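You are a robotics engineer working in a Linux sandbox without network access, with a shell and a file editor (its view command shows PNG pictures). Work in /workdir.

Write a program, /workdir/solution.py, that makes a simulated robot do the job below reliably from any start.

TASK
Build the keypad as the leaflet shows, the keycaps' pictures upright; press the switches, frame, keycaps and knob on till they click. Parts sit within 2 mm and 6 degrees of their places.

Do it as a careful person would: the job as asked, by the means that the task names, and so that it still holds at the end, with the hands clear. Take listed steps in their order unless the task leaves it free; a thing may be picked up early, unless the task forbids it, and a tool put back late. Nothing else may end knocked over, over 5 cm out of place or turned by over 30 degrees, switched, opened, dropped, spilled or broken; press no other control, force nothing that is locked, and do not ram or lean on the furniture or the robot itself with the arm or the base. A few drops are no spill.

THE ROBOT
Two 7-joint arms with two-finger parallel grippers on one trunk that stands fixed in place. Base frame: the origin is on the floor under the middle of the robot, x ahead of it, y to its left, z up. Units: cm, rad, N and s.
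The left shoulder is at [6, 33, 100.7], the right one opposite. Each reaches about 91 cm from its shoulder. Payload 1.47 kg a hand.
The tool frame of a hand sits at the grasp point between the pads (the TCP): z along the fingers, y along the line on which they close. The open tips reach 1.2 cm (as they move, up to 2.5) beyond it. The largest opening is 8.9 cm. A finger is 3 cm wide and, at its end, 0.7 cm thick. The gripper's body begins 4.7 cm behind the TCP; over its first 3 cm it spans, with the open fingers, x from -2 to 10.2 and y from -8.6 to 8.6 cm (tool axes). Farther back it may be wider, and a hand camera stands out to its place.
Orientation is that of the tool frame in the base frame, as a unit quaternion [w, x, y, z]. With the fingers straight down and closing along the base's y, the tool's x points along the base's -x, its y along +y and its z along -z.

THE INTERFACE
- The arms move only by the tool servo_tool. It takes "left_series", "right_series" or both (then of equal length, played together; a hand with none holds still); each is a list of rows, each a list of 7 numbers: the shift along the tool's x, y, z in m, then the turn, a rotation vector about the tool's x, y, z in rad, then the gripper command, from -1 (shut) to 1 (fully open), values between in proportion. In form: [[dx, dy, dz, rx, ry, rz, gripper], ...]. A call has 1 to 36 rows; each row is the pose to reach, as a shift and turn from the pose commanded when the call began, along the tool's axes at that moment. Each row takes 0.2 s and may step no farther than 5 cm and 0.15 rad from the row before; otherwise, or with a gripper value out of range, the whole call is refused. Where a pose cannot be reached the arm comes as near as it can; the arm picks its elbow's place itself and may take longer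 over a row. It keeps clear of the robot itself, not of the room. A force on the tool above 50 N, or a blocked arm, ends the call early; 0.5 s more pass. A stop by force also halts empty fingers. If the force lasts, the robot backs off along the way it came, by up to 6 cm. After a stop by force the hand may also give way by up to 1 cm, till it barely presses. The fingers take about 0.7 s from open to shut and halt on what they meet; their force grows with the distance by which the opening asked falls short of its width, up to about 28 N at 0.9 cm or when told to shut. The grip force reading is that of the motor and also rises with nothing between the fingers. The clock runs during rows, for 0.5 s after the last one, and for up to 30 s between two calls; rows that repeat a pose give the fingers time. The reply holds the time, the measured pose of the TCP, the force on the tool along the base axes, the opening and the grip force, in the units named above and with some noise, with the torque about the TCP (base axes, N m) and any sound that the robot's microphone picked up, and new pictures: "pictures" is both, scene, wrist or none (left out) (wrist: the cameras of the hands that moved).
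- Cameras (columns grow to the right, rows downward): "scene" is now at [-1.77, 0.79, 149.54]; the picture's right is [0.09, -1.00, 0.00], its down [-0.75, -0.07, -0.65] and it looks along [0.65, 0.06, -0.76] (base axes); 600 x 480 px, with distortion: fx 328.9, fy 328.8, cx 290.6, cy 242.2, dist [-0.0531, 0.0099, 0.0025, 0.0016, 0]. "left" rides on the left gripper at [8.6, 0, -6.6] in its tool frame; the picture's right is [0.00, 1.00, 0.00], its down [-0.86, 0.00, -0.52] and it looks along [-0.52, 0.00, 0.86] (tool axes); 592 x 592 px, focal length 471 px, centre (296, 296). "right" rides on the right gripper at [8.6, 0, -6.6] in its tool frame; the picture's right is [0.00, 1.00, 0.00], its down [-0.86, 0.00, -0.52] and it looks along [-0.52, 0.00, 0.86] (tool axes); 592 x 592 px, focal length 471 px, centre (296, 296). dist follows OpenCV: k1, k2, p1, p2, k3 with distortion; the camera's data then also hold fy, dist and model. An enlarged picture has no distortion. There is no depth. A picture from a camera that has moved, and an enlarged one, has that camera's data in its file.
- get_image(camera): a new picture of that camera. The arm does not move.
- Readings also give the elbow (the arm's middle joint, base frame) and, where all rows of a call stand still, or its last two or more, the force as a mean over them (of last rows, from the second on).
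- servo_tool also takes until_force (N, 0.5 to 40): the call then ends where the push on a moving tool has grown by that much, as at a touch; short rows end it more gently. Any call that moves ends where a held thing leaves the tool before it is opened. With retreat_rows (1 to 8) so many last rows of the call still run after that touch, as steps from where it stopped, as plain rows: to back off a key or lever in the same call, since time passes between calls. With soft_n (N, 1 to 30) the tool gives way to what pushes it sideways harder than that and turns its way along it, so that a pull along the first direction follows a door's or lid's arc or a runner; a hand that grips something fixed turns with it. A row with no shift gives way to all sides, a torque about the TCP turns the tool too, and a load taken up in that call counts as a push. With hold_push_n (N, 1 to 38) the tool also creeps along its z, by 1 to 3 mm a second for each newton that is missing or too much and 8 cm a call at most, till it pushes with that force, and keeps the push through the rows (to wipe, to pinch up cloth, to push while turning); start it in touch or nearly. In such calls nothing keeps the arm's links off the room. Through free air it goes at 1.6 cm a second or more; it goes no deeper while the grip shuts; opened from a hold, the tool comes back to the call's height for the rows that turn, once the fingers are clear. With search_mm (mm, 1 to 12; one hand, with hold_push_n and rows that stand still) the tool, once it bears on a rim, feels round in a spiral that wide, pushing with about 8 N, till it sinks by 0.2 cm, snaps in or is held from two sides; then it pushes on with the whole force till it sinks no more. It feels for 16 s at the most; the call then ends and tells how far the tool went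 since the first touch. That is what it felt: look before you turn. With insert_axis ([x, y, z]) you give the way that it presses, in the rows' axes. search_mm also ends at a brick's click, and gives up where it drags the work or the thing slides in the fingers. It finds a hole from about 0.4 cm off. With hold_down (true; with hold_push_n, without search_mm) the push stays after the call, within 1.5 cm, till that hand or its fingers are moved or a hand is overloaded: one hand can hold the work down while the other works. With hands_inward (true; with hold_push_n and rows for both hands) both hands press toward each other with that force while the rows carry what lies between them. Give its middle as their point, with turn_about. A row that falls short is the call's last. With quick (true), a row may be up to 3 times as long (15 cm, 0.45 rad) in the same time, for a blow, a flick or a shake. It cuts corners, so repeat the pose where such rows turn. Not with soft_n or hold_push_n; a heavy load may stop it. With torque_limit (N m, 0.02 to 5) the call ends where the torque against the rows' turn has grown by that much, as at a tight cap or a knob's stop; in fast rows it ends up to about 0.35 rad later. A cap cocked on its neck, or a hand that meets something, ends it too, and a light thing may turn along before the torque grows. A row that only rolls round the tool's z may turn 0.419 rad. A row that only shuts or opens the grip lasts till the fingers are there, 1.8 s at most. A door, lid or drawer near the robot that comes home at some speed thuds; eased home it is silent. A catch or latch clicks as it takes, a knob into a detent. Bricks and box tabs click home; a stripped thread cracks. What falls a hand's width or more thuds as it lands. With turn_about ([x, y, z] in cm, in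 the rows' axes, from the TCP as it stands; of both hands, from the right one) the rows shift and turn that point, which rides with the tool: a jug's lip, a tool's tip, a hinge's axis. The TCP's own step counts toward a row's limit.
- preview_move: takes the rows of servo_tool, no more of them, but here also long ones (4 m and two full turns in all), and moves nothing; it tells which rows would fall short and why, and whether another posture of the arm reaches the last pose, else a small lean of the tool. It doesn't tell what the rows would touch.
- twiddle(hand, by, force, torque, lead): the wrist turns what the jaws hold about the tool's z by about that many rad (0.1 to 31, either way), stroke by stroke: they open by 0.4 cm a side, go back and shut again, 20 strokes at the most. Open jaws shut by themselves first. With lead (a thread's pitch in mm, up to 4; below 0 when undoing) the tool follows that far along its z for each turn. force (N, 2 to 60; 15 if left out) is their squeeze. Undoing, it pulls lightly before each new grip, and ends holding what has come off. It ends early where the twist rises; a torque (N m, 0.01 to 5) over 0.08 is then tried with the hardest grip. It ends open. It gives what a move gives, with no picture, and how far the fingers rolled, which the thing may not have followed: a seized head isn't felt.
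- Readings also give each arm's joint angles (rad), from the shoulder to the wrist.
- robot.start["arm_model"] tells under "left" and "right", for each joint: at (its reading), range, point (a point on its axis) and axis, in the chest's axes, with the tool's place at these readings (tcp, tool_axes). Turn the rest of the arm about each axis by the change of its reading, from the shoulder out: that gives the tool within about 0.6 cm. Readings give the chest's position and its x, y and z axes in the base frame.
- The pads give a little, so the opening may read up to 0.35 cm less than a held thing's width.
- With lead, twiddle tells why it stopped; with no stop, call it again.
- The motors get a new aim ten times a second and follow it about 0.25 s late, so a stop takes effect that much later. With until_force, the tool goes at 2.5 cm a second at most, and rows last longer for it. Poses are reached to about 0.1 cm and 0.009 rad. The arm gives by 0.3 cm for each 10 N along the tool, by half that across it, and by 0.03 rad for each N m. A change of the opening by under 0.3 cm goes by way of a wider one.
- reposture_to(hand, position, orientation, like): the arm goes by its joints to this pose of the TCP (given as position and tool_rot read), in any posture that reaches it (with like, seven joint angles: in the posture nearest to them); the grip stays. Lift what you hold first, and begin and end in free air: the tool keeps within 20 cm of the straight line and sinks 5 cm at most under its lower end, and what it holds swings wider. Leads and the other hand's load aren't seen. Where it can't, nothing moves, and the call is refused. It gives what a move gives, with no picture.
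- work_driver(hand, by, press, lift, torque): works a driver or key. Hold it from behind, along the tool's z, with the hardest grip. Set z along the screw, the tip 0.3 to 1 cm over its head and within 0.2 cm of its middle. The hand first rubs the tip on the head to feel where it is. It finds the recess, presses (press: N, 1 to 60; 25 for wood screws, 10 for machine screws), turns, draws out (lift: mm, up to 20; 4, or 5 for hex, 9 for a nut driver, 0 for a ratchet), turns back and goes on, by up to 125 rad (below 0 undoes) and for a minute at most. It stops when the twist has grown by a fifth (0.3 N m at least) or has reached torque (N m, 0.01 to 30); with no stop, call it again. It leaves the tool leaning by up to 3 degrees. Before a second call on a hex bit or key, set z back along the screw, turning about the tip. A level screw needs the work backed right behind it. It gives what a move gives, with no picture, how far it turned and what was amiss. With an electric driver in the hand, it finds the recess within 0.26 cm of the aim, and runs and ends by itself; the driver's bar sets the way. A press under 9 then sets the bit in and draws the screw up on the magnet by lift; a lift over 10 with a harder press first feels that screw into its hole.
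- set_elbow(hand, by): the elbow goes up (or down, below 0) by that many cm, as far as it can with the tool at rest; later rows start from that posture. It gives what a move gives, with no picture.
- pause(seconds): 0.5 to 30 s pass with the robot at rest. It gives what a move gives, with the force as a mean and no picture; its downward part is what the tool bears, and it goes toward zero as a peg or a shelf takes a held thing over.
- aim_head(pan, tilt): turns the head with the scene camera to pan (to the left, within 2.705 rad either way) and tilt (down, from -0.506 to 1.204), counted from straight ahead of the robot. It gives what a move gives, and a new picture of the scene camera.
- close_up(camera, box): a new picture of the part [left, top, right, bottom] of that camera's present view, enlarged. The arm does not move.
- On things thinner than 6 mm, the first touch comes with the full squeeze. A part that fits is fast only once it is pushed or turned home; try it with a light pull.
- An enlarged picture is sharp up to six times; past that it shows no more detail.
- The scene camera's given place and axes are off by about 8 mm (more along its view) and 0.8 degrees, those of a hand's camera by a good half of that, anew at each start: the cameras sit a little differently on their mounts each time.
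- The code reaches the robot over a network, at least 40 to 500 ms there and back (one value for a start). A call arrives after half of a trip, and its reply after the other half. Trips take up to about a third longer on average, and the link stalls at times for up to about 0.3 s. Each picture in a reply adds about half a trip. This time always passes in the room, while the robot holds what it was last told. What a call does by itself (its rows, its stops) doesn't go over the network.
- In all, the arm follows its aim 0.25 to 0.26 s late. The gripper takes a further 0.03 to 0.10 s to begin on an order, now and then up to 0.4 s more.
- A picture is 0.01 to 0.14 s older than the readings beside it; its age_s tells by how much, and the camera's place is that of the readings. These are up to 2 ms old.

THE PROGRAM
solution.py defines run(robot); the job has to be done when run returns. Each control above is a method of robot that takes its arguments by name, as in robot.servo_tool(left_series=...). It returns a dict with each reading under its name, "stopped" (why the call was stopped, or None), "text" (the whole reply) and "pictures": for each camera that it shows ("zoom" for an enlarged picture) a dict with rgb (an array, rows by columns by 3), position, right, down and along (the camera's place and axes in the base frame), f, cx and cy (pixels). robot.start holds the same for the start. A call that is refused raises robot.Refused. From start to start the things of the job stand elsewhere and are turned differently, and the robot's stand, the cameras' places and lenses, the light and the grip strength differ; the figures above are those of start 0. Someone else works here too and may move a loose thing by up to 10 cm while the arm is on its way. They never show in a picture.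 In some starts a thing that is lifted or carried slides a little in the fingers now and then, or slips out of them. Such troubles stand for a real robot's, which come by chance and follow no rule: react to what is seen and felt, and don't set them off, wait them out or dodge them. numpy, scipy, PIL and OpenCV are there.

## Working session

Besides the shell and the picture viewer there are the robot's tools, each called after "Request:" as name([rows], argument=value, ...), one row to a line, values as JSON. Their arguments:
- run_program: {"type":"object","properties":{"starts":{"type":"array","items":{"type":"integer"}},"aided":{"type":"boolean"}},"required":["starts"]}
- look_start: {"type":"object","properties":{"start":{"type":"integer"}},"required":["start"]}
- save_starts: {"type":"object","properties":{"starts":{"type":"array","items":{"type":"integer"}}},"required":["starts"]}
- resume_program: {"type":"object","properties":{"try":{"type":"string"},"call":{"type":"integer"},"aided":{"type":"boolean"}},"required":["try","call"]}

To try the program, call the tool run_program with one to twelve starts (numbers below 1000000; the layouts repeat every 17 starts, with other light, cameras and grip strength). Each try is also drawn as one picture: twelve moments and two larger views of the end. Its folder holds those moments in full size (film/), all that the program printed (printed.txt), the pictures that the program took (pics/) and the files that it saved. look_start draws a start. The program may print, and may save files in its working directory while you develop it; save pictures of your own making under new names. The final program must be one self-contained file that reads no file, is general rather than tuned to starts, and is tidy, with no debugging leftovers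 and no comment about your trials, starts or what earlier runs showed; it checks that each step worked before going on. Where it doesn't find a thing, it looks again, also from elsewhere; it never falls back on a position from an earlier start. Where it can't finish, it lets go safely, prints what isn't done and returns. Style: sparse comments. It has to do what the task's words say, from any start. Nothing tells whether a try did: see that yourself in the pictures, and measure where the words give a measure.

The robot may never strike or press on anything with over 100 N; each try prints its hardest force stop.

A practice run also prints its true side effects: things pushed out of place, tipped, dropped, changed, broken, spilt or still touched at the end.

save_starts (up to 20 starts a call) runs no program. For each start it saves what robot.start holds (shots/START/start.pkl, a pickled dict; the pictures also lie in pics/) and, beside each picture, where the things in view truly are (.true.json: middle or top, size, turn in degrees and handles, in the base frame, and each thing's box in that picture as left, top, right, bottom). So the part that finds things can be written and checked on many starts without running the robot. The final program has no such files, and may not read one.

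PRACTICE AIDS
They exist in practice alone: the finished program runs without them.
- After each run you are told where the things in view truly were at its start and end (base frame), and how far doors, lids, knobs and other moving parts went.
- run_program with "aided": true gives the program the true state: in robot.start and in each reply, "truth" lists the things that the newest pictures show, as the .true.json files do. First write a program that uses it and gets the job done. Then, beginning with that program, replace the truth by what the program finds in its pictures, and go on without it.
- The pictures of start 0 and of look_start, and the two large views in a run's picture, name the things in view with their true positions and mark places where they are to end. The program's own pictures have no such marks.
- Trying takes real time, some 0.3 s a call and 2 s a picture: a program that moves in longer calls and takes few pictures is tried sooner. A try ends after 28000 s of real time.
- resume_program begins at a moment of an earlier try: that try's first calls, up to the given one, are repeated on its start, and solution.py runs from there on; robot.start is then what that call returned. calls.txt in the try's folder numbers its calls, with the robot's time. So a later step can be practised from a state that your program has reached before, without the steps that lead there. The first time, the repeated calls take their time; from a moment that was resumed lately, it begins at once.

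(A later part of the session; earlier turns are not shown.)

```bash
cd /workdir; cat src/b_shapes0.py src/b_shapes1.py src/e_parts.py
```

```text
# ---------------------------------------------------------------- shapes

def block(length, width, z0, z1, x=0.0, y=0.0, taper=0.0):
    """A box as planes (normal, offset); its sides lean in by taper over its height."""
    k = taper / (z1 - z0)
    return np.array([[1, 0, k, x + length / 2 + k * z0], [-1, 0, k, length / 2 - x + k * z0],
                     [0, 1, k, y + width / 2 + k * z0], [0, -1, k, width / 2 - y + k * z0],
                     [0, 0, 1, z1], [0, 0, -1, -z0]], float)


def walls(outer, inner, z0, z1):
    (L, W), (l, w) = outer, inner
    return ([block(L, (W - w) / 2, z0, z1, y=s * (W + w) / 4) for s in (-1, 1)]
            + [block((L - l) / 2, W, z0, z1, x=s * (L + l) / 4) for s in (-1, 1)])


def post(radius, z0, z1, x=0.0):
    sides = [[np.cos(a), np.sin(a), 0, radius + x * np.cos(a)] for a in np.arange(24) * np.pi / 12]
    return np.array(sides + [[0, 0, 1, z1], [0, 0, -1, -z0]])


def outline(corners, z, weight=1.0, trim=0.0):
    P = np.c_[np.array(corners, float), np.full(len(corners), z)]
    lines = []
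    for a, b in zip(P, np.roll(P, -1, 0)):
        cut = (b - a) / norm(b - a) * trim
        lines.append((a + cut, b - cut, weight))
    return lines


def rectangle(length, width, z, x=0.0, weight=1.0, trim=0.06):
    corners = [(x + a * length / 2, b * width / 2) for a, b in ((1, 1), (-1, 1), (-1, -1), (1, -1))]
    lines = outline(corners, z, weight, trim)
    # The few points on the ends of a long part must fix its place lengthwise.
    return [(a, b, w * (2.5 if k % 2 and length > 2.5 * width else 1)) for k, (a, b, w) in enumerate(lines)]


def circle(radius, z, x=0.0, weight=1.0, sides=16):
    r = radius / np.cos(np.pi / sides)
    return outline([(x + r * np.cos(a), r * np.sin(a)) for a in np.arange(sides) * 2 * np.pi / sides], z, weight)


def ribs(*profile):
    """Lines up the four corners of a square body, through (half width, height) points."""
    return [(np.array([x * a, y * a, z0]), np.array([x * b, y * b, z1]), 0.6)
            for x, y in itertools.product((-1, 1), repeat=2) for (a, z0), (b, z1) in zip(profile, profile[1:])]


class Shape:
    """Edges to look for and solids that hide them. The origin is under the middle, x along the keypad."""

    def __init__(self, lines, solids, spacing):
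        points, tangents, weights = [], [], []
        for a, b, weight in lines:
            n = max(1, round(norm(b - a) / spacing))
            for k in range(n):
                points.append(a + (b - a) * (k + 0.5) / n)
                tangents.append((b - a) / norm(b - a))
                weights.append(weight)
        self.points, self.tangents, self.weights = np.array(points), np.array(tangents), np.array(weights, float)
        self.solids, self.spacing = solids, spacing
        self.radius = float(np.abs(self.points[:, :2]).max())

    def moved(self, T):
        shape = copy.copy(self)
        shape.points, shape.tangents = apply(T, self.points), self.tangents @ T[:3, :3].T
        shape.solids = [planes * (1, 1, 1, -1) @ inv(T) * (1, 1, 1, -1) for planes in self.solids]
        return shape

    def plus(self, other):
        both = copy.copy(self)
        both.points, both.tangents = np.vstack([self.points, other.points]), np.vstack([self.tangents, other.tangents])
        both.weights = np.r_[self.weights, other.weights * np.sqrt(other.spacing / self.spacing)]
        both.solids = self.solids + other.solids
        return both

    def distance(self, P):
        return np.min([(P @ planes[:, :3].T - planes[:, 3]).max(-1) for planes in self.solids], axis=0)


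KEYS = [-5.10 + 1.905 * k for k in range(5)]
SHAFT = 5.04
FLOOR, LEDGE, RIM = 0.51, 1.45, 1.72

# Outlines of the keycaps' pictures in tenths of a mm, upright, in the leaflet's order from left to right.
ICONS = {
    "microphone": [[(0, -10), (-10, -6), (-15, 3), (-15, 40), (-10, 49), (0, 52), (10, 49), (15, 40), (15, 3), (10, -6)],
                   [(-23, -53), (-23, -45), (-4, -45), (-4, -29), (-28, -17), (-35, 9), (-27, 11), (-21, -12), (0, -21),
                    (21, -12), (27, 11), (35, 9), (28, -17), (4, -29), (4, -45), (23, -45), (23, -53)]],
    "camera": [[(-52, -21), (-52, 21), (-46, 27), (14, 27), (20, 21), (20, -21), (14, -27), (-46, -27)],
               [(20, 0), (53, 26), (53, -26)]],
    "screen": [[(-53, -32), (-53, 47), (53, 47), (53, -32)], [(-45, -24), (-45, 39), (45, 39), (45, -24)],
               [(-7, -18), (-7, 4), (-24, 4), (0, 33), (24, 4), (7, 4), (7, -18)],
               [(-26, -52), (-26, -43), (26, -43), (26, -52)]],
    "chat": [[(-34, -49), (-31, -20), (-44, -16), (-50, -5), (-50, 31), (-45, 42), (-34, 46), (34, 46), (45, 42),
              (50, 31), (50, -5), (45, -16), (34, -20), (-1, -20)]],
    "exit": [[(19, -29), (19, -6), (-18, -6), (-18, 6), (19, 6), (19, 29), (55, 0)],
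             [(-48, -52), (-48, 52), (1, 52), (1, 42), (-38, 42), (-38, -42), (1, -42), (1, -52)]],
}
CAP_TINTS = {"microphone": (0, 0.32, -0.04), "camera": (0.05, -0.23, 0.25), "screen": (-0.05, -0.26, -0.27),
             "chat": (0.2, 0.15, 0.65), "exit": (-0.65, -0.02, -0.04)}
CAP_TOP = 1.14


def case_shape():
    lines = (rectangle(15.11, 5.2, 1.44, trim=0.4, weight=0.6) + rectangle(15.05, 5.1, 0, trim=0.4, weight=0.4)
             + rectangle(14.5, 4.6, RIM, trim=0.2) + rectangle(13.81, 3.72, RIM)
             + rectangle(12.99, 2.7, LEDGE) + rectangle(12.99, 2.7, FLOOR, weight=0.3))
    solids = (walls((15.11, 5.2), (13.81, 3.72), 0.1, 1.44) + walls((14.5, 4.6), (13.81, 3.72), 0, RIM)
              + walls((13.9, 3.8), (12.99, 2.7), 0, LEDGE) + [block(15.0, 5.05, 0, FLOOR)])
    return Shape(lines, solids, 0.3)


def slab(length, width, height, lines=(), solids=()):
    return Shape(rectangle(length, width, height) + rectangle(length, width, 0) + list(lines),
                 [block(length, width, 0, height), *solids], 0.3)


def board_shape():
    dots = sum((circle(0.205, 0.14, x, sides=8) for x in KEYS), [])
    encoder = rectangle(1.21, 1.22, 0.63, SHAFT) + circle(0.26, 2.2, SHAFT, sides=8)
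    return slab(12.87, 2.6, 0.14, dots + encoder, [block(1.21, 1.22, 0, 0.63, SHAFT), post(0.3, 0, 2.15, SHAFT)])


def plate_shape():
    holes = sum((rectangle(1.41, 1.41, 0.26, x) for x in KEYS), []) + circle(0.43, 0.26, SHAFT, sides=12)
    return slab(13.67, 3.61, 0.26, holes)


def frame_shape():
    lines = (rectangle(15.26, 5.39, 0.9, trim=0.4) + rectangle(15.26, 5.39, 0, trim=0.4)
             + rectangle(12.77, 2.49, 0.9) + rectangle(12.77, 2.49, 0.37))
    return Shape(lines, walls((15.26, 5.39), (12.77, 2.49), 0.37, 0.9) + walls((15.26, 5.39), (14.7, 4.8), 0, 0.9), 0.3)


def rack_shape():
    return slab(11, 31, 0.6, solids=[block(1.0, 30, 0, 1.8, x) for x in (-4.5, 4.5)])


def switch_shape():
    a, b = 0.2, 0.06
    stem = [(np.array([x, y, 1.15]), np.array([x, y, 1.6]), 0.6) for x, y in ((a, 0), (0, a), (-a, 0), (0, -a))]
    cross = [(a, b), (b, b), (b, a), (-b, a), (-b, b), (-a, b), (-a, -b), (-b, -b), (-b, -a), (b, -a), (b, -b), (a, -b)]
    lines = (rectangle(1.565, 1.565, 1.03, trim=0.12) + rectangle(1.565, 1.565, 0.5, trim=0.12, weight=0.6)
             + rectangle(1.35, 1.35, 0, trim=0.12, weight=0.6) + rectangle(0.647, 0.647, 1.13, weight=1.5) + stem
             + outline(cross, 1.61, 0.6) + ribs((0.665, 0.05), (0.665, 0.45)) + ribs((0.77, 0.55), (0.77, 0.98)))
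    solids = [block(1.565, 1.565, 0.5, 1.03), block(1.35, 1.35, 0, 0.5), block(0.647, 0.647, 1, 1.13),
              block(2 * a, 2 * b, 1, 1.61), block(2 * b, 2 * a, 1, 1.61)]
    return Shape(lines, solids, 0.1)


def cap_shape(icon=None):
    lines = (rectangle(1.85, 1.85, 0, trim=0.15) + rectangle(1.42, 1.42, CAP_TOP, trim=0.12, weight=0.6)
             + rectangle(0.46, 0.46, 0, weight=1.5) + ribs((0.9, 0.03), (0.9, 0.45), (0.71, CAP_TOP)))
    for corners in ICONS.get(icon, ()):
        lines += outline(np.array(corners) / 100, CAP_TOP, 1.5)
    return Shape(lines, [block(1.8, 1.8, 0.45, CAP_TOP, taper=0.2), block(1.8, 1.8, 0, 0.45)], 0.1)


def knob_shape():
    rings = ((0.95, 1.75), (1.05, 1.64), (1.05, 0.08), (0.96, 0))
    lines = sum((circle(r, z, sides=32) for r, z in rings), []) + circle(0.32, 0, weight=2.5)
    return Shape(lines, [post(1.03, 0.08, 1.64), post(0.93, 0, 1.75)], 0.1)


# ---------------------------------------------------------------- parts

TABLE, RACK = 72.0, 73.8


class Part:
    """A part of the keypad; at is its pose as last seen, and it looks the same after a turn by period.

    face holds points of its top that have its tint. grip is where the fingertips take it (x, z) and its width there.
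    If it misses its seat, it rests higher by lip. It is let go at the height release or, with none, pressed home."""

    def __init__(self, name, shape, size, period, face, tint, grip=None, seat=None, lip=None, release=None, force=8):
        self.name, self.shape, self.size, self.period = name, shape, size, period
        self.long, self.tint = size[0] > 5, np.array(tint)
        xs = np.linspace(-5.5, 4, 9) if self.long else np.array([-1, 0, 1]) * face[0]
        self.face = np.array([(x, s * face[0], face[1]) for x in xs for s in (-1, 1)])
        self.grip, self.seat, self.lip, self.release, self.force = grip, seat, lip, release, force
        self.freedoms = PLANAR if period else (TX, TY)
        self.at, self.last, self.placed, self.tries = None, None, False, 0
        self.tilt, self.form, self.forms, self.floor = 0, self, [self], FLOOR

    @property
    def level(self):
        """Whether it lies flat on the table or on the rack."""
        return self.at[2, 2] > 0.9975 and min(abs(self.at[2, 3] - z) for z in (TABLE, RACK)) < 0.1

    @property
    def racked(self):
        return self.level and self.at[2, 3] > TABLE + 1

    @property
    def upright(self):
        return self.level and not self.form.tilt

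    def tipping(self, shape, waist, *tilts):
        """Adds the forms in which it can lie, with its top tipped toward +x and its widest part over the origin."""
        for tilt in tilts:
            form, T = copy.copy(self), pose(rv=(0, np.radians(tilt), 0)) @ shift(z=-waist)
            T = shift(z=-apply(T, shape.points)[:, 2].min()) @ T
            form.tilt, form.shape = tilt, shape.moved(T)
            form.face = apply(T, [(x, y, self.size[2] * 0.45) for x in (-0.4, 0, 0.4) for y in (-0.4, 0.4)])
            if tilt < 180 or self.period:
                form.period, form.freedoms = 2 * np.pi if tilt < 180 else np.pi / 2, PLANAR
            self.forms.append(form)
        return self

    def lose(self):
        self.at, self.last, self.placed = None, self.at, False

    def take_on(self, part):
        """Makes the fitted part a piece of this one."""
        self.shape = self.shape.plus(part.shape.moved(shift(*part.seat)))
        self.size = tuple(np.maximum(self.size, part.size + part.seat[2] * UP))
        self.grip, self.floor = (0, 0.4, self.size[1]), part.seat[2] + part.face[0, 2]
        if part.long:
            self.period = max(self.period, part.period)
        if part.name == "frame":
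            self.face, self.tint = part.face + part.seat, part.tint

    def gap(self, P):
        """How far points of the part's frame are from its outline."""
        return norm(np.maximum(0, np.abs(P[..., :2]) - np.divide(self.size[:2], 2)), -1)

    def corners(self, T, margin=0.0):
        length, width, height = self.size
        return apply(T, list(itertools.product((-length / 2 - margin, length / 2 + margin),
                                               (-width / 2 - margin, width / 2 + margin), (0, height))))

    def likeness(self, tint):
        # Brass is light or dark with the angle of the light.
        slack = (0.2, 0.04, 0.04) + np.abs(self.tint[[2, 1, 2]]) * (0.7, 0.3, 0.3)
        return np.exp(-0.5 * ((np.maximum(0, np.abs(tint - self.tint) - slack) / (0.3, 0.1, 0.12)) ** 2).sum(-1))

    def refit(self, T, views, reach=0.3):
        """The pose fitted to the views, and how well edges and colour agree."""
        T, agree = fit(self.shape, T, views, self.freedoms, reach)
        return T, agree * self.credit(T, views)

    def credit(self, T, views):
        """How much of the part the best of the views shows at T, and in how right a colour."""
        shown = [(view.sees(apply(T, self.shape.points)).mean(), view.tint(apply(T, self.face))) for view in views]
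        return max([min(1, share + 0.25) * self.likeness(tint) for share, tint in shown if tint is not None] + [0.0])

    def nearest(self, T, yaw):
        """Of the poses that look like T, the one that is turned most nearly to yaw."""
        turn = wrap(yaw - yaw_of(T))
        return T @ flat(0, 0, 0, round(turn / self.period) * self.period if self.period else turn)

    def facing(self, T):
        """The pose that looks like T and faces as the part did before."""
        return T if self.last is None else self.nearest(T, yaw_of(self.last))


def make_parts():
    """The parts in the leaflet's order."""
    half, whole, switch, knob = np.pi, 2 * np.pi, switch_shape(), knob_shape()
    parts = [
        Part("case", case_shape(), (15.11, 5.2, RIM), half, (2.08, RIM), (0.37, 0, 0)),
        Part("pad", slab(12.76, 2.54, 0.2), (12.76, 2.54, 0.2), half, (0.5, 0.2), (-0.56, -0.02, -0.05),
             (0, -0.12, 2.54), (0, 0, FLOOR), 1.8, RIM + 0.2),
        Part("board", board_shape(), (12.87, 2.6, 2.2), whole, (0.9, 0.14), (-0.1, -0.42, 0.2),
             (SHAFT - 0.6, 0.22, 1.21), (0, 0, 0.71), 1.0, 1.35),
        Part("plate", plate_shape(), (13.67, 3.61, 0.26), whole, (1.25, 0.26), (0.2, 0.17, 0.52),
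             (0, -0.12, 3.61), (0, 0, 1.45), 1.45, RIM + 0.2)]
    parts += [Part("switch", switch, (1.565, 1.565, 1.61), half / 2, (0.58, 1.03), (-0.68, 0, -0.03),
                   (0.7, 0.6, 1.565), (x, 0, 1.2), 0.51, force=18).tipping(switch, 0.77, 78, 90, 135) for x in KEYS]
    parts.append(Part("frame", frame_shape(), (15.26, 5.39, 0.9), half, (2.0, 0.9), (0.15, 0.11, 0.18),
                      (0, 0.25, 5.39), (0, 0, 1.44), 0.28))
    parts += [Part(icon, cap_shape(icon), (1.85, 1.85, CAP_TOP), whole, (0.63, CAP_TOP), CAP_TINTS[icon],
                   (0.7, 0.15, 1.85), (x, 0, 2.38), 0.43).tipping(cap_shape(), 0.3, 105, 180) for icon, x in zip(ICONS, KEYS)]
    return parts + [Part("knob", knob, (2.1, 2.1, 1.75), 0, (0.55, 1.75), (-0.05, 0.22, 0.6),
                         (0.3, 0.9, 2.1), (SHAFT, 0, 1.9), 1.0).tipping(knob, 0.87, 90, 180)]
```

```bash
cd /workdir; cat src/e_find.py src/f_grasp.py
```

```text
# ---------------------------------------------------------------- finding things

ICON_MATCH = 0.74


def peaks(score, count, radius, floor=0.0):
    """The highest separate maxima, as (row, column)."""
    score, found = score.astype(np.float32), []
    while len(found) < count and score.max() > floor:
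        row, column = np.unravel_index(score.argmax(), score.shape)
        found.append((row, column))
        cv2.circle(score, (int(column), int(row)), int(radius), float(floor), -1)
    return found


def search(part, view, centre, span, count=2):
    """Likely poses of the part standing level within span of the centre, from the directions of edges."""
    shape, top, cell = part.shape, part.face[0, 2], 0.2 if part.long else 0.05
    n, half = 2 * int(span / cell) + 1, int((1.3 if part.long else 2.5) * shape.radius / cell)
    xs = (np.arange(n + 2 * half) - n // 2 - half) * cell
    image, valid = view.rectify(shift(*centre + top * UP), xs, xs)
    smooth = cv2.GaussianBlur(image, (0, 0), 0.5 if part.long else 1.0)
    gx, gy = (cv2.Sobel(smooth, cv2.CV_32F, a, 1 - a) / 8 for a in (1, 0))
    xx, yy, xy = (gx * gx).sum(2), (gy * gy).sum(2), (gx * gy).sum(2)
    c, s = (cv2.GaussianBlur(m / (xx + yy + 0.001) * valid, (0, 0), 0.7) for m in (yy - xx, -2 * xy))
    maps = [(c * np.cos(a) + s * np.sin(a)).astype(np.float32) for a in np.arange(16) * np.pi / 8]
    colour = (part.likeness(tints(image - view.grey)) * valid).astype(np.float32) if part.long else None

    def shifted(layers, P):
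        total = np.zeros((n, n), np.float32)
        for layer, (x, y) in zip(layers, np.clip(np.rint((P - centre)[:, :2] / cell).astype(int) + half, 0, 2 * half)):
            total += layer[y:y + n, x:x + n]
        return total / len(P)

    best, turn = np.zeros((n, n), np.float32), np.zeros((n, n))
    for yaw in np.arange(0, max(part.period, 0.01), 0.05 if part.long else 0.1):
        T = flat(*centre, yaw)
        weights = np.cumsum(shape.weights * ~hidden(shape.points, apply(inv(T), view.cam[:3, 3]), shape.solids))
        k = np.searchsorted(weights, np.linspace(0.005, 0.995, 100) * weights[-1])
        P, Q = (view.onto(apply(T, shape.points[k] + d * shape.tangents[k]), centre[2] + top) for d in (0, 0.01))
        score = shifted([maps[a] for a in np.rint(np.arctan2(*(Q - P).T[1::-1]) * 16 / np.pi).astype(int) % 16], P)
        if part.long:
            score *= shifted(itertools.repeat(colour), apply(T, part.face))
        turn[score > best], best = yaw, np.maximum(best, score)
    return [flat(*centre + (xs[c + half], xs[r + half], 0), turn[r, c]) for r, c in peaks(best, count, 0.8 / cell, 0.1)]


def find(part, view, centre, span):
    """The best match of the part in the view, standing level within span of the centre: its pose and a score."""
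    if part.name in ICONS and not part.tilt:
        icon, T, score = read_icon(view, centre, span)
        return (part.refit(T, [view], 0.15)[0], score) if icon == part.name and score > ICON_MATCH else (None, 0.0)
    flips = (0, np.pi) if part.period > 4 else (0,)
    found = [part.refit(T @ flat(0, 0, 0, flip), [view]) for T in search(part, view, centre, span) for flip in flips]
    return max(found + [(None, 0.0)], key=lambda f: f[1])


def tumble(form, T, views):
    """Like refit, for a part that may lean on something; it takes views from several sides."""
    level = form.refit(T, views, 0.2)
    if level[1] > 0.8:
        return level
    turns, middle = (RX, RY, RZ) if form.period else (RX, RY), shift(z=form.face[0, 2] / 2)
    for freedoms, reach in (((TX, TY, TZ), 0.8), (turns + (TX, TY, TZ), 0.3), ((TX, TY, TZ) + turns, 0.2)) * 2:
        T, agree = fit(form.shape, T, views, freedoms, reach, pivot=T @ middle)
    score = agree * form.credit(T, views)
    return (T, score) if score > level[1] + 0.1 and T[2, 2] > 0.8 else level


def perch(part, place, views, others):
    """Like find for a long part near the place, which may have landed across other things."""
    def refine(T, stages):
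        for freedoms, reach in stages:
            T, agree = fit(part.shape, T, views, freedoms, reach, others)
        P = apply(T, part.shape.points)
        room = min([P[:, 2].min() - TABLE] + [shape.distance(apply(inv(S), P)).min() for shape, S in others])
        return T, agree * part.credit(T, views) * (1 if room > -0.25 else 0.6)

    def spots(form, z):
        found = sorted((find(form, view, np.r_[place[:2], z], 5) for view in views), key=lambda f: -f[1])
        return [T for T, _ in found if T is not None]

    stages = (((TZ, TY, TX), 1.0), ((RY, RZ, TZ, TY, TX), 0.6), ((RX, TZ, TY, TX, RY, RZ), 0.5), ((TX, RY, RZ, TY, TZ, RX), 0.3))
    flips = [flat(0, 0, 0, flip) for flip in ((0, np.pi) if part.period > 4 else (0,))]
    level = [refine(T @ flip, [(PLANAR, 0.3)]) for z in (TABLE, RACK) for T in spots(part, z) for flip in flips]
    level, found = max(level + [(shift(), 0.0)], key=lambda f: f[1]), []
    for roll in (0, -0.55, 0.55, -1.1, 1.1):
        if max(score for _, score in found + [level]) < 0.88:
            form, R = copy.copy(part), pose(rv=(roll, 0, 0))
            form.shape, form.face = part.shape.moved(R), apply(R, part.face)
            found += [refine(T @ pose(rv=(0, pitch, 0)) @ R @ flip, stages)
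                      for T in spots(form, TABLE + 1)[:1 if roll else 2] for pitch in (-0.16, 0, 0.16) for flip in flips]
    found.sort(key=lambda f: -f[1])
    T, score = max([(None, 0.0)] + found + [refine(T, stages[1:]) for T, _ in found[:3]], key=lambda f: f[1])
    return level if score < level[1] + 0.06 or apart(T, part.nearest(level[0], yaw_of(T))) < 0.4 else (T, score)


def surroundings(place):
    return place + np.array(list(itertools.product((-2, 2), (-2, 2), (0, 1.8))))


def recognise(kinds, views, place):
    """The small part that lies near the place, upright or not: its kind, form, pose and score."""
    patch = place + np.array([(x, y, 0.9) for x in np.linspace(-1, 1, 9) for y in np.linspace(-1, 1, 9)])
    colours = np.vstack([tints(view.sample(view.project(patch)[0], view.log) - view.grey) for view in views])
    best = (-np.inf, None, None, None, 0.0)
    for part in kinds:
        for form in part.forms if (part.likeness(colours) > 0.5).mean() > 0.12 else ():
            starts = [T for T, _ in (find(form, view, place, 1.2) for view in views) if T is not None]
            if starts:
                T, score = max((form.refit(T, views, 0.2) for T in starts), key=lambda f: f[1])
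                if len(views) > 1:
                    T, score = tumble(form, T, views)
                # Of two forms that both fit, the one that explains more edges is right.
                edges = sum(Edges(form.shape, T, view, 0.05).weight.sum() for view in views)
                best = max(best, ((score - 0.4) * edges ** 0.5, part, form, T, score), key=lambda b: b[0])
                if score > 0.85 and part.period:
                    break
    return best[1:]


@functools.cache
def icon_template(icon, yaw, cell):
    image, fine = np.zeros((2 * int(0.66 / cell) * 4 + 4,) * 2, np.float32), cell / 4
    turn = flat(0, 0, 0, yaw)[:2, :2]
    cv2.fillPoly(image, [np.rint(np.array(c) @ turn.T / 100 / fine + len(image) / 2 - 0.5).astype(np.int32) for c in ICONS[icon]], 1)
    return cv2.GaussianBlur(cv2.resize(image, None, fx=0.25, fy=0.25, interpolation=cv2.INTER_AREA), (0, 0), 0.7)


def read_icon(view, centre, span):
    """The keycap picture that fits best near the centre: its name, the cap's pose and the correlation."""
    cell = 0.04
    xs = np.arange(-span - 0.7, span + 0.7, cell)
    image = view.rectify(shift(*centre + CAP_TOP * UP), xs, xs)[0]
    white = np.exp(image - view.grey).min(2).astype(np.float32)
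    found = []
    for icon, yaw in itertools.product(ICONS, np.arange(60) * np.pi / 30):
        template = icon_template(icon, yaw, cell)
        _, score, _, (column, row) = cv2.minMaxLoc(cv2.matchTemplate(white, template, cv2.TM_CCOEFF_NORMED))
        half = len(template) // 2
        found.append((icon, flat(*centre + (xs[column + half], xs[row + half], 0), yaw), score))
    return max(found, key=lambda f: f[2])


def wooden(tint):
    return (tint[..., 1] > 0.1) & (tint[..., 2] > 0.08) & (tint[..., 2] < 0.7)


def large(mask, cell):
    """The patches of the mask that are larger than any small part."""
    _, labels, stats, _ = cv2.connectedComponentsWithStats(mask.astype(np.uint8), connectivity=4)
    return mask & (stats[labels, cv2.CC_STAT_AREA] * cell ** 2 > 10)


def standouts(view, outlines, thorough=False):
    """Small things that stand out from the table, outside the outlines: (place, score)."""
    cell, span = 0.2, 52
    origin, xs = np.r_[view.tool[:2, 3] - span, TABLE + 0.8], np.arange(0, 2 * span, cell)
    image, valid = view.rectify(shift(*origin), xs, xs)
    image = np.where(valid[..., None], image - view.grey, 0)
    ground = cv2.medianBlur(np.clip(image * 100 + 128, 0, 255).astype(np.uint8), 31).astype(np.float32) / 100 - 1.28
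    odd = np.minimum(1, norm(tints(image - ground) / (0.55, 0.3, 0.3), 2)).astype(np.float32)
    if not thorough:
        odd[large(wooden(tints(image)), cell)] = 0
    for corners in outlines:
        cv2.fillConvexPoly(odd, cv2.convexHull(np.rint((view.onto(corners, origin[2]) - origin)[:, :2] / cell).astype(np.int32)), 0)
    radius = np.hypot(*np.mgrid[-14:15, -14:15]) * cell
    disc, ring = radius < 0.9, (radius > 1.8) & (radius < 2.7)
    score = cv2.filter2D(odd, -1, disc / disc.sum() - ring / ring.sum())
    score *= np.exp(-0.5 * ((tints(ground) / (0.6, 0.2, 0.2)) ** 2).sum(2))
    score *= cv2.erode(valid.astype(np.uint8), disc.astype(np.uint8))
    score = cv2.GaussianBlur(score, (0, 0), 1.5)
    return [(np.r_[origin[:2] + (xs[c], xs[r]), TABLE], score[r, c])
            for r, c in peaks(score, 25, 2 / cell, 0.3 if thorough else 0.42)]


def strip_evidence(view, T):
    """Above 0 where the view shows the case's brass strip on the -y side of T, below 0 where it speaks against that."""
    total, eye = 0.0, apply(inv(T), view.cam[:3, 3])
    for side in (-1, 1):
        if side * eye[1] - 2.6 > 0.3 * eye[2]:
            tones = [view.tint(apply(T, [(x, 2.6 * side, 0.8) for x in xs]))
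                     for xs in (np.linspace(-4, 4, 9), (-6.5, -6, -5.5), (5.5, 6, 6.5))]
            if all(t is not None for t in tones) and max(tones[1][2], tones[2][2]) < 0.15:
                total -= side * (tones[0][2] - (tones[1][2] + tones[2][2]) / 2 - 0.15)
    return total


class Bench:
    """A map of the table: where fixed things stand, and how far the parts were spread."""
    CELL, SIZE = 0.25, 480

    def __init__(self, hub, views):
        self.origin = np.r_[hub[:2] - self.CELL * self.SIZE / 2, TABLE + 0.4]
        xs, seen, wood = np.arange(self.SIZE) * self.CELL, 0, 0
        for view in views:
            image, valid = view.rectify(shift(*self.origin), xs, xs)
            seen, wood = seen + valid, wood + (valid & wooden(tints(image - view.grey)))
        self.fixed = large(wood >= 0.4 * seen, self.CELL)

    def cells(self, P):
        return np.clip(np.rint((P - self.origin)[..., :2] / self.CELL), 0, self.SIZE - 1).astype(np.int32)

    def distances(self, blocked):
        """A function that tells how far points are from the blocked cells; it is below 0 inside them."""
        field = sum(s * self.CELL * cv2.distanceTransform(m.astype(np.uint8), cv2.DIST_L2, 5)
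                    for s, m in ((1, ~blocked), (-1, blocked)))
        return lambda P: field[self.cells(P)[..., 1], self.cells(P)[..., 0]]

    def covered(self, outlines):
        mask = np.zeros(self.fixed.shape, np.uint8)
        for corners in outlines:
            cv2.fillConvexPoly(mask, cv2.convexHull(self.cells(corners)), 1)
        return mask > 0

    def room(self, outlines, spared=()):
        return self.distances(self.fixed & ~self.covered(spared) | self.covered(outlines))

    def depth(self, points):
        return self.distances(~self.covered([points]))


# ---------------------------------------------------------------- grasps

GAP = 1.4


class Grasp:
    """A way to hold a part: the tool's pose in the part's frame, and the part's width between the fingers.

    A grasp that is not square turns the part as the fingers shut. rest is the tool's pose for setting the part down."""

    def __init__(self, tool, width, lean=0.0, square=True):
        self.tool, self.rest, self.width, self.lean, self.square = tool, tool, width, abs(lean), square
        inner, outer = (width + GAP) / 2, (width + GAP) / 2 + 4.2
        self.fingers = mirrored([(x, inner + y, z) for x in np.linspace(-1.3, 1.3, 5) for y in (0, 0.7) for z in (2.15, 1.2)])
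        self.corners = mirrored([(x, inner + 0.35, tip_length(width) - 0.4) for x in (-1.1, 1.1)])
        self.back = mirrored([(-1.5, inner + 0.5, z) for z in (0, -2.5)]
                             + [(-2, y, z) for y in (0, outer / 2, outer) for z in (-4.7, -8)])
        self.body = mirrored([(-2, outer, -4.7), (10.2, 4, -4.7), (12, 3, -8), (-4, 4, -25), (4, 4, -25)])


def mirrored(points):
    return np.vstack([points, np.multiply(points, (1, -1, 1))])


def upright_grasp(x, y, z, yaw, width, square=True):
    return Grasp(tool_pose((x, y, z + tip_length(width)), yaw), width, 0, square)


def corner_grasp(z, yaw, lean, width, square=True):
    """A grasp with those corners of the fingertips that lie away from the camera."""
    T = tool_pose((0, 0, 0), yaw, lean)
    return Grasp(shift(*z * UP - apply(T, (-1.1, 0, tip_length(width) - 0.4))) @ T, width, lean, square)


def fitting_grasps(part):
    """The grasps with which the part can be fitted."""
    x, z, width = part.grip
    z = max(z, TABLE - part.at[2, 3])
    return [upright_grasp(x, 0, z, yaw, width) for yaw in ((0,) if part.name == "board" else (0, np.pi))]


def across_grasps(part):
    """Upright grasps across a long part, however it slopes. A steep one is stood on its edge, and set down leaning."""
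    (_, z, width), roll, grasps = part.grip, np.arcsin(part.at[2, 1]), []
    span = width * np.cos(roll) + part.size[2] * abs(np.sin(roll))
    for x, yaw in itertools.product(np.linspace(-6, 6, 13), yaw_of(part.at) + np.array([0, np.pi])):
        under = apply(part.at, mirrored([(x - 0.5, width / 2, 0), (x + 0.5, width / 2, 0)]))
        middle, tips = apply(part.at, (x, 0, part.size[2] / 2)), max(TABLE, under[:, 2].min() + z)
        grasp = Grasp(inv(part.at) @ tool_pose((*middle[:2], tips + tip_length(span)), yaw), span, 0, abs(roll) < 0.5)
        grasp.rest = pose(rv=(roll - np.clip(roll, -0.4, 0.4), 0, 0)) @ grasp.tool
        grasps.append(grasp)
    return grasps


def moving_grasps(part):
    """The grasps with which the part can be put elsewhere; leaning ones reach farther."""
    if part.name == "case" and part.floor < LEDGE:
        return [upright_grasp(x, y, part.floor + 0.14, yaw, 1.25)
                for x in (0, -2.7, 2.7) for y in (-1.975, 1.975) for yaw in (0, np.pi)]
    if part.name == "board":
        holds = [(0.22, 1.21)] + [(0.75, 0.6)] * (not part.level)
        return [upright_grasp(SHAFT + x, 0, z, yaw, width) for z, width in holds for x in (-0.6, 0.6) for yaw in (0, np.pi)]
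    if part.name == "frame" and part.level:
        return [Grasp(pose((0, y, 0.35), (np.sign(y) * -lean, 0, 0)) @ upright_grasp(0, 0, 0, yaw, 1.45).tool, 1.45, lean)
                for y in (-1.97, 1.97) for yaw in (0, np.pi) for lean in (0, 0.1, 0.2, 0.3)]
    if part.long:
        return across_grasps(part)
    grasps, step = [], np.pi / 8
    symmetry = np.pi if part.form.tilt % 180 else np.pi / 2 if part.period else step
    for yaw in np.arange(16) * step:
        square = abs(wrap(yaw, symmetry)) < 0.01
        width = part.grip[2] if square else 2 * np.abs(part.form.shape.points @ heading(yaw + np.pi / 2)).max()
        grasps += [upright_grasp(*x * heading(yaw)[:2], min(part.grip[1], 0.4), yaw, width, square) for x in (-0.7, 0, 0.7)]
        grasps += [corner_grasp(0.52, yaw, -lean, width, square) for lean in (0.7, 0.85, 1.0)]
    return grasps


def righting_grasps(part):
    """The grasps from which a swing of the hand tips a fallen part toward upright."""
    yaws = np.arange(4) * np.pi / 2 if part.form.tilt == 180 else [np.pi]
    return [corner_grasp(0.95, yaw, 0.2, part.grip[2]) for yaw in yaws]
```

```bash
cd /workdir; sed -n 1,370p src/f_job.py
```

```text
# ---------------------------------------------------------------- the job

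CRUISE = TABLE + 11
SAFE, POSSIBLE = 10, 40  # limits for the cost of a grasp
STRAY = 5.0  # how far from its site the keypad may be worked on
# Sockets along a part, and the parts that would catch in them if they passed right underneath.
MATES = {"board": ([SHAFT], ["knob"]), "plate": (KEYS, ["switch"]), "switch": ([0], list(ICONS))}
# Where a part that is laid in is felt, and how the fingers are turned there.
FEELS = {"pad": ((-4.3, 4.3), 0), "board": ((-4.3, 2.3), 0), "plate": ((-5.5, 3.2), np.pi / 2)}


class Job:
    """The hand at work holds the load at the pose held, in its tool frame. The case takes on each fitted part."""

    def __init__(self, robot):
        self.mishaps = (Trouble, robot.Refused)
        self.hands = [Hand(robot, "left"), Hand(robot, "right")]
        self.parts = make_parts()
        self.case, self.loose = self.parts[0], self.parts[1:]
        self.bench = self.area = self.on_table = self.inside = self.rack = self.site = self.load = self.held = None
        self.tried = []
        self.hand = right = self.hands[1]
        ahead = 68 * heading(robot.start["head pan, tilt"][0])
        self.hub = right.shoulder + heading(right.bearing(ahead)) * min(54, norm((ahead - right.shoulder)[:2]))
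        self.hub[2] = TABLE + 28

    # ------------------------------------------------------------ moving about

    def park(self):
        hand = self.hand
        if not hand.parked:
            hand.opening = 2.0
            self.fly(self.inward(raised(hand.aim, max(0, TABLE + 20 - hand.aim[2, 3]))))
            hand.unfold(hand.rest)
            hand.parked = True

    def use(self, hand):
        """Makes this the working hand; the other one waits aside."""
        if hand is not self.hand:
            self.park()
            self.hand = hand
        if hand.parked:
            hand.parked = False
            hand.unfold(hand.within_reach(tool_pose(self.hub - 6 * UP, hand.bearing(self.hub) + 0.6 * hand.side), 8))
        if not hand.calibrated:
            self.set_camera()

    def inward(self, T):
        """A pose near T at which the hand can turn without leaving the area that is known to be open."""
        for _ in range(12):
            if self.inside is None or self.inside(T[:3, 3]) > 4:
                break
            way = (self.hub - T[:3, 3]) * (1, 1, 0)
            T = shift(*way / max(1, norm(way))) @ T
        return self.hand.within_reach(T, 1.5)

    def fly(self, T):
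        """Takes the empty hand to T over everything."""
        hand = self.hand
        start, end = (raised(P, max(0, CRUISE - P[2, 3])) for P in (hand.aim, T))
        hand.pass_by(hand.within_reach(start, 0.5), self.inward(start))
        hand.travel(self.inward(end))
        hand.pass_by(hand.within_reach(end, min(0.5, hand.slack(T))), T)

    def easier(self, T):
        """T, or T with the fingers swapped if the wrist has less far to turn for that."""
        hand = self.hand
        return min((T, T @ flat(0, 0, 0, np.pi)), key=lambda P: abs(hand.roll(P) - hand.joints[6]) + 9 * hand.wound_up(P))

    def headroom(self, T):
        """By how much the load and the fingers clear everything with the tool at T, less a margin."""
        things = np.vstack([apply(p.at, p.form.shape.points[::2]) for p in self.known(self.load)])
        fingers = mirrored([(-1.5, 2, 2.5), (1.5, 2, 2.5), (-2, 2, -1), (-2, 4, -4.7)])
        points = apply(T, np.vstack([apply(self.held, self.load.form.shape.points[::9]), fingers]))
        near = norm(things[:, None, :2] - points[:, :2], 2) < 3.5
        ground = RACK if self.case.at is not None else TABLE + self.case.size[2] + 0.3
        return min(points[:, 2].min() - ground, (points[:, 2] - things[:, 2:])[near].min(initial=np.inf)) - 0.6

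    def mate_gap(self, poses):
        """How near the load's sockets come to their mates on this way, seen from above."""
        xs, names = MATES.get(self.load.name, ([0], []))
        mates = np.reshape([p.at[:2, 3] for p in self.known() if p.name in names], (-1, 2))
        way = np.array([apply(P @ self.held, [(x, 0, 0) for x in xs])[:, :2] for P in poses])
        way = np.vstack([way] + [way[:-1] * s + way[1:] * (1 - s) for s in np.arange(1, 8) / 8])
        return norm(way[:, :, None] - mates, 3).min(initial=0.9)

    def steer(self, poses):
        """Bends a way round the load's mates, and lifts it just over what lies there."""
        k = np.arange(len(poses))
        phase, (dx, dy) = np.pi * k / k[-1], (poses[-1] - poses[0])[:2, 3]
        aside, ways = heading(np.arctan2(dx, -dy)) * min(4, 0.4 * k[-1]), []
        for a, b in itertools.product(np.linspace(-1, 1, 9), np.linspace(-0.4, 0.4, 5)):
            way = [shift(*aside * d) @ P for P, d in zip(poses, a * np.sin(phase) + b * np.sin(2 * phase))]
            ways.append((abs(a) + abs(b) - 20 * self.mate_gap(way) - 20 * min(0.5, *map(self.hand.slack, way)), way))
        poses = min(ways, key=lambda w: w[0])[1]
        floors = np.array([P[2, 3] - min(0, self.headroom(P)) for P in poses])
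        poses = [raised(P, z - P[2, 3]) for P, z in zip(poses, (floors - 1.2 * np.abs(k[:, None] - k)).max(1))]
        return glide(self.hand.aim, poses[0], 1.5) + poses[1:]

    def carry(self, T):
        """Takes the load to T, low over the table."""
        hand = self.hand
        hand.go(raised(hand.aim, max(0.5, -self.headroom(hand.aim))), step=1.0)
        for stop in (self.inward(hand.aim), self.inward(T), T):
            if apart(raised(stop, (hand.aim - stop)[2, 3]), hand.aim) > 0.3:
                hand.travel(raised(stop, -self.headroom(stop)), 2.5, self.steer)
        hand.go(T, step=1.0)

    # ------------------------------------------------------------ finding the parts

    def known(self, but=None):
        return [p for p in [self.case] + self.loose if p.at is not None and p is not but]

    def missing(self):
        """One small part of each kind that is still to be found."""
        return list({p.name: p for p in self.loose[::-1] if p.at is None and not p.long}.values())

    def outlines(self, but=None, margin=0.0):
        return [p.corners(p.at, margin) for p in self.known(but)]

    def mark_area(self):
        """The table is sure to be there between the parts, and the air to be free between them and the robot."""
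        self.area = np.vstack(self.outlines() + ([] if self.area is None else [self.area]))
        self.on_table = self.bench.depth(self.area)
        self.inside = self.bench.depth(np.vstack([self.area, self.hub] + [h.shoulder for h in self.hands]))

    def look_from(self, T, points=None):
        self.hand.opening = 8.9
        self.fly(T)
        return self.hand.look(points)

    def look_round(self, place, count):
        yaws = self.hand.bearing(place) + self.hand.side * (0.2 + 2 * np.pi * np.arange(count) / (count + 0.4))
        return [self.look_from(tool_pose(place, yaw)) for yaw in yaws]

    def spot_long(self, part, views, levels, best=0.5):
        """Searches the views for a long part, away from those that are known; one that fell may lie on the case."""
        others = [p for p in self.known(part) if p.long and (part.last is None or p is not self.case)]
        for view in views:
            for z in levels:
                T, score = find(part, view, np.r_[view.tool[:2, 3] - 14 * view.tool[:2, 0], z], 32)
                if score > best and norm(T[:2, 3]) > 44 and all(norm((T - p.at)[:2, 3]) > 2.5 for p in others):
                    best, part.at = score, part.facing(T)
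            if best > 0.8:
                break

    def study(self, part, place):
        """Looks at a long part near the place from all round, to tell how it lies."""
        above = self.inward(self.hand.within_reach(tool_pose((*place[:2], TABLE + 14), 0), 2))
        T, score = perch(part, place, self.look_round(above[:3, 3], 4), [] if part is self.case else [(self.case.shape, self.case.at)])
        part.at = None if score < 0.5 else part.facing(T)

    def spot_small(self, views, thorough=False):
        """Takes a close look at everything small in the views that is not yet known."""
        outlines = self.outlines(margin=0.3 if thorough else 0.8)
        marks = sorted(((score, k, place) for k, view in enumerate(views)
                        for place, score in standouts(view, outlines, thorough)), key=lambda m: -m[0])
        places = []
        for _, k, place in marks:
            reachable = min(norm((place - h.shoulder)[:2]) for h in self.hands) < 89
            likely = norm(place[:2]) > 44 and norm(place - self.case.at[:3, 3]) < 50
            if reachable and (likely or thorough) and all(norm(place - other) > 1.8 for _, other in places):
                places.append((k, place))
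        for batch in (places[:13], places[13:24]):
            doubts = []
            for k, place in sorted(batch, key=lambda m: -m[0]):
                if self.missing():
                    view = self.look_from(views[k].tool, surroundings(place))
                    part, form, T, score = recognise(self.missing(), [view], place)
                    if score > 0.75 and not form.tilt:
                        self.note(part, form, T)
                    elif score > 0.35:
                        doubts.append((score, T[:3, 3]))
            for _, place in sorted(doubts, key=lambda d: -d[0])[:5]:
                if self.missing() and self.vacant(place):
                    self.examine(place)

    def vacant(self, place):
        return self.aside(place) > 0.2 and all(norm((place - p.at[:3, 3])[:2]) > 1.2 for p in self.known())

    def aside(self, place):
        """How far the place is from the keypad."""
        return self.case.gap(apply(inv(self.case.at), place))

    def note(self, part, form, T):
        if self.vacant(T[:3, 3]):
            part.at, part.form = T, form

    def examine(self, place):
        """Looks at a small thing from three sides, to tell what it is and how it lies."""
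        place, views = np.r_[place[:2], TABLE], []
        for yaw in self.hand.bearing(place) + self.hand.side * np.array([0, 1.7, -1.7]):
            T = self.inward(tool_pose(place + 9 * UP - 3 * heading(yaw), yaw))
            dx, dy, _ = place - T[:3, 3]
            views.append(self.look_from(tool_pose(T[:3, 3], np.arctan2(dy, dx)), surroundings(place)))
        part, form, T, score = recognise(self.missing(), views, place)
        if score > 0.55:
            self.note(part, form, T)

    def locate(self, part):
        """Looks for a part from several places, first around where it should be."""
        alike = [p.at[:3, 3] for p in self.known(self.case) if p.long == part.long]
        near = np.mean(alike + [self.hub], 0) if part.last is None else part.last[:3, 3]
        for k, place in enumerate([near, self.hub, near] + [self.hub + 16 * heading(a) for a in np.arange(4) * np.pi / 2]):
            self.use(min(self.workers(), key=lambda h: norm(place - h.shoulder)))
            T = self.inward(self.hand.within_reach(tool_pose((*place[:2], TABLE + 24), 0), 4))
            views = self.look_round(T[:3, 3], 8 if k == 1 else 5)
            if part.long:
                self.spot_long(part, views, (TABLE, RACK, TABLE + 1), 0.3 if part.last is None else {0: 0.6, 2: 0.9}.get(k, 0.3))
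                self.study(part, place if part.at is None else part.at[:3, 3])
            else:
                self.spot_small(views, k > 1)
                if part.at is None and k % 2 == 0 and part.last is not None and self.aside(near) < 6:
                    self.grope(part, near)
            if part.at is not None:
                return self.mark_area()
        raise Stuck(f"the {part.name} is not found")

    def set_camera(self):
        """Finds how the hand's camera sits, from views all round the case."""
        hand, case, views = self.hand, self.case, []
        for k in range(6):
            place = apply(case.at, (3.0 * (k % 3 - 1), 0, 16 if k % 2 else 10))
            views.append(self.look_from(hand.within_reach(tool_pose(place, hand.bearing(place) + hand.side * (0.3 + k)), 1.5)))
        case.lose()
        hand.mount = MOUNT
        case.at = calibrate(hand, case.shape, case.last, views)
        hand.calibrated = True
        return views

    def face_case(self, views):
        """Turns the case's frame so that the brass strip is at its front."""
        if sum(strip_evidence(view, self.case.at) for view in views) < 0:
            self.case.at = self.case.at @ flat(0, 0, 0, np.pi)

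    def survey(self):
        left, right = self.hands
        left.unfold(left.rest)
        left.parked = True
        right.unfold(tool_pose(self.hub, right.bearing(self.hub) - 0.2))
        for offset in (0, 4, 12, -12):
            views = self.look_round(self.hub + offset * heading(right.bearing(self.hub) + np.pi / 2), 8)
            self.spot_long(self.case, views, (TABLE,))
            if self.case.at is not None:
                try:
                    close = self.set_camera()
                    break
                except self.mishaps as trouble:
                    print(trouble)
        else:
            raise Stuck("the case is not found")
        self.face_case(views + close)
        self.bench = Bench(self.hub, views + close)
        for part in self.loose:
            if part.long:
                self.spot_long(part, views[::-1], (RACK,))
        self.mark_area()
        self.spot_small(views)
        self.mark_area()

    def see_keypad(self, view, others=()):
        """Brings the keypad's pose up to date."""
        case = self.case
        T, agree = fit(case.shape, case.at, [view], others=others)
        if agree < (0.35 if apart(T, case.at) < 0.25 else 0.55):
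            T, agree = fit_widely(case.shape, case.at, view, others=others)
            if agree < 0.55:
                case.lose()
                raise Trouble("the keypad is not where it was")
        case.at = T

    def keypad_view(self, side):
        place = apply(self.case.at, (0, 0, 11))
        return self.look_from(self.hand.within_reach(tool_pose(place, yaw_of(self.case.at) + side * np.pi / 2), 1))

    # ------------------------------------------------------------ taking and putting down

    def workers(self):
        return [h for h in self.hands if h.calibrated]

    def room_round(self, part):
        """A function that tells how far points are from all other things."""
        things = [(inv(p.at), p.form.shape) for p in self.known(part)] + [(inv(self.rack), rack_shape())]
        fence = self.bench.room([], [apply(self.rack, mirrored([(-7, 17, 0), (7, 17, 0)]))])
        return lambda P: np.min([shape.distance(apply(T, P)) for T, shape in things]
                                + [np.maximum(fence(P), P[:, 2] - TABLE - 1)], 0)

    def cost(self, hand, T, grasp, room):
        """How awkward it is to have the tool at T for this grasp."""
        slack = min(hand.slack(T), hand.slack(raised(T, 3)))
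        if slack < 0.6:
            return 9 * POSSIBLE
        clear, beyond = room(apply(T, grasp.fingers)).min(), -self.inside(apply(T, grasp.body)).min()
        bumps = room(apply(T, grasp.back)).min() < 0.4 or apply(T, grasp.corners)[:, 2].min() < TABLE + 0.33
        return (SAFE * ((clear < 0.3) + 0.5 * (clear < 0.1) + 2 * bumps + 2 * (beyond > 7.5))
                + 0.5 * max(0, 5 - slack) + 4 * max(0, 1.2 - clear) + 0.5 * max(0, beyond - 4)
                + 2 * hand.wound_up(T) + 0.4 * (hand is not self.hand) + 2 * sum(apart(T, P) < 1 for P in self.tried))

    def plan_fitting(self, part):
        """The least cost, and with it the hand, the pose of the part (of those that look alike) and the grasp."""
        room, plans = self.room_round(part), []
        turns = [0] if part.long else np.arange(0, 2 * np.pi - 0.01, part.period or np.pi / 6)
        for hand, turn, grasp in itertools.product(self.workers(), turns, fitting_grasps(part)):
            at = part.at @ flat(0, 0, 0, turn)
            take, give = at @ grasp.tool, self.case.at @ shift(*part.seat) @ grasp.tool
            cost = self.cost(hand, take, grasp, room) + 0.2 * abs(hand.roll(take) - hand.roll(give))
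            plans.append((cost + 2 * hand.wound_up(give) + POSSIBLE * (hand.slack(give) < 1), hand, at, grasp))
        return min(plans, key=lambda p: p[0])

    def plan_moving(self, part, grasps):
        room = self.room_round(part)
        return min(((self.cost(hand, part.at @ grasp.tool, grasp, room) + 2 * grasp.lean + 0.3 * part.long * abs(grasp.tool[0, 3])
                     + (0 if grasp.square or part.long else 2 + 6 * abs(grasp.width - part.grip[2])), hand, part.at, grasp)
                    for hand, grasp in itertools.product(self.workers(), grasps)), key=lambda p: p[0])

    def confirm(self, part, at):
        """Makes sure from close by that the part lies as expected, and finds its exact pose."""
        form, view = part.form, self.hand.look(part.corners(at, 1.2))
        T, score = (None, 0.0) if part.name in ICONS and part.upright else form.refit(at, [view])
        if score < 0.85 and part.level:
            T, score = max((T, score + 0.05), find(form, view, at[:3, 3], 1.5), key=lambda f: f[1])
        if score < (0.4 if part.long else 0.5):
            part.lose()
            raise Trouble(f"the {part.name} is not where it was")
        part.at = form.nearest(T, yaw_of(at))
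        if norm((part.at - at)[:2, 3]) > 1 or abs(wrap(yaw_of(part.at) - yaw_of(at))) > 0.3:
            raise Trouble(f"the {part.name} has moved")

    def take(self, part, cost, hand, at, grasp):
        if cost >= POSSIBLE:
            part.lose()
            raise Trouble(f"the {part.name} is out of reach")
        self.tried.append(at @ grasp.tool)
        self.use(hand)
        hand.opening = grasp.width + GAP
        self.fly(hand.within_reach(raised(at @ grasp.tool, 6 if part.long else 4), 0.6))
        self.confirm(part, at)
        G = part.at @ grasp.tool
        hand.go(raised(G, 1.8), step=2)
        squeeze, rise = 0.7 if part.release else 0.9, 0
        if part.size[2] > 0.3 or part.racked:
            if hand.move(G, step=0.3, until_force=4):
                hand.settle(G, [(0, 0, 2.5)], 0.1, 0.06, 6)
        elif hand.move(raised(G, 0.4), step=0.3, until_force=4) and not hand.move(raised(G, -0.35), step=0.15, until_force=2):
            # A sheet is pinched lightly, with the fingertips on what it lies on; they lift the hand as they shut.
            hand.move(raised(hand.aim, -0.1 if grasp.square else 0.1))
            squeeze, rise = 0.3, 0.12
        if hand.tool[2, 3] > G[2, 3] + (0.2 if grasp.square else 0.35):
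            part.lose()
            raise Trouble(f"the fingers met something beside the {part.name}")
        self.load, self.held = part, inv(raised(hand.tool, rise)) @ part.at
        hand.open_to(max(0, grasp.width - squeeze) if grasp.square else 0, 4)
        least = max(hand.opening + 0.12, grasp.width - 0.4) if grasp.square else -1 if part.long else max(0.4, grasp.width - 1.2)
        if not least < hand.width < grasp.width + 0.3:
            self.release(grasp.width + GAP)
            part.lose()
            raise Trouble(f"the {part.name} is not gripped as it should be")
        # The fingers centre and square what they shut on.
        centred = inv(grasp.tool)
        self.held[:3, :3], self.held[1, 3] = centred[:3, :3], centred[1, 3]

    def release(self, width):
        hand, self.load = self.hand, None
        hand.open_to(width, 4)
        hand.move(raised(hand.aim, 0.6), step=0.3)
        hand.move(hand.within_reach(raised(hand.aim, 4), 0.5), step=1.5)

    def lower(self, G):
        """Brings the load over the tool's pose G and down till it touches; tells how far above G that is."""
        hand = self.hand
```

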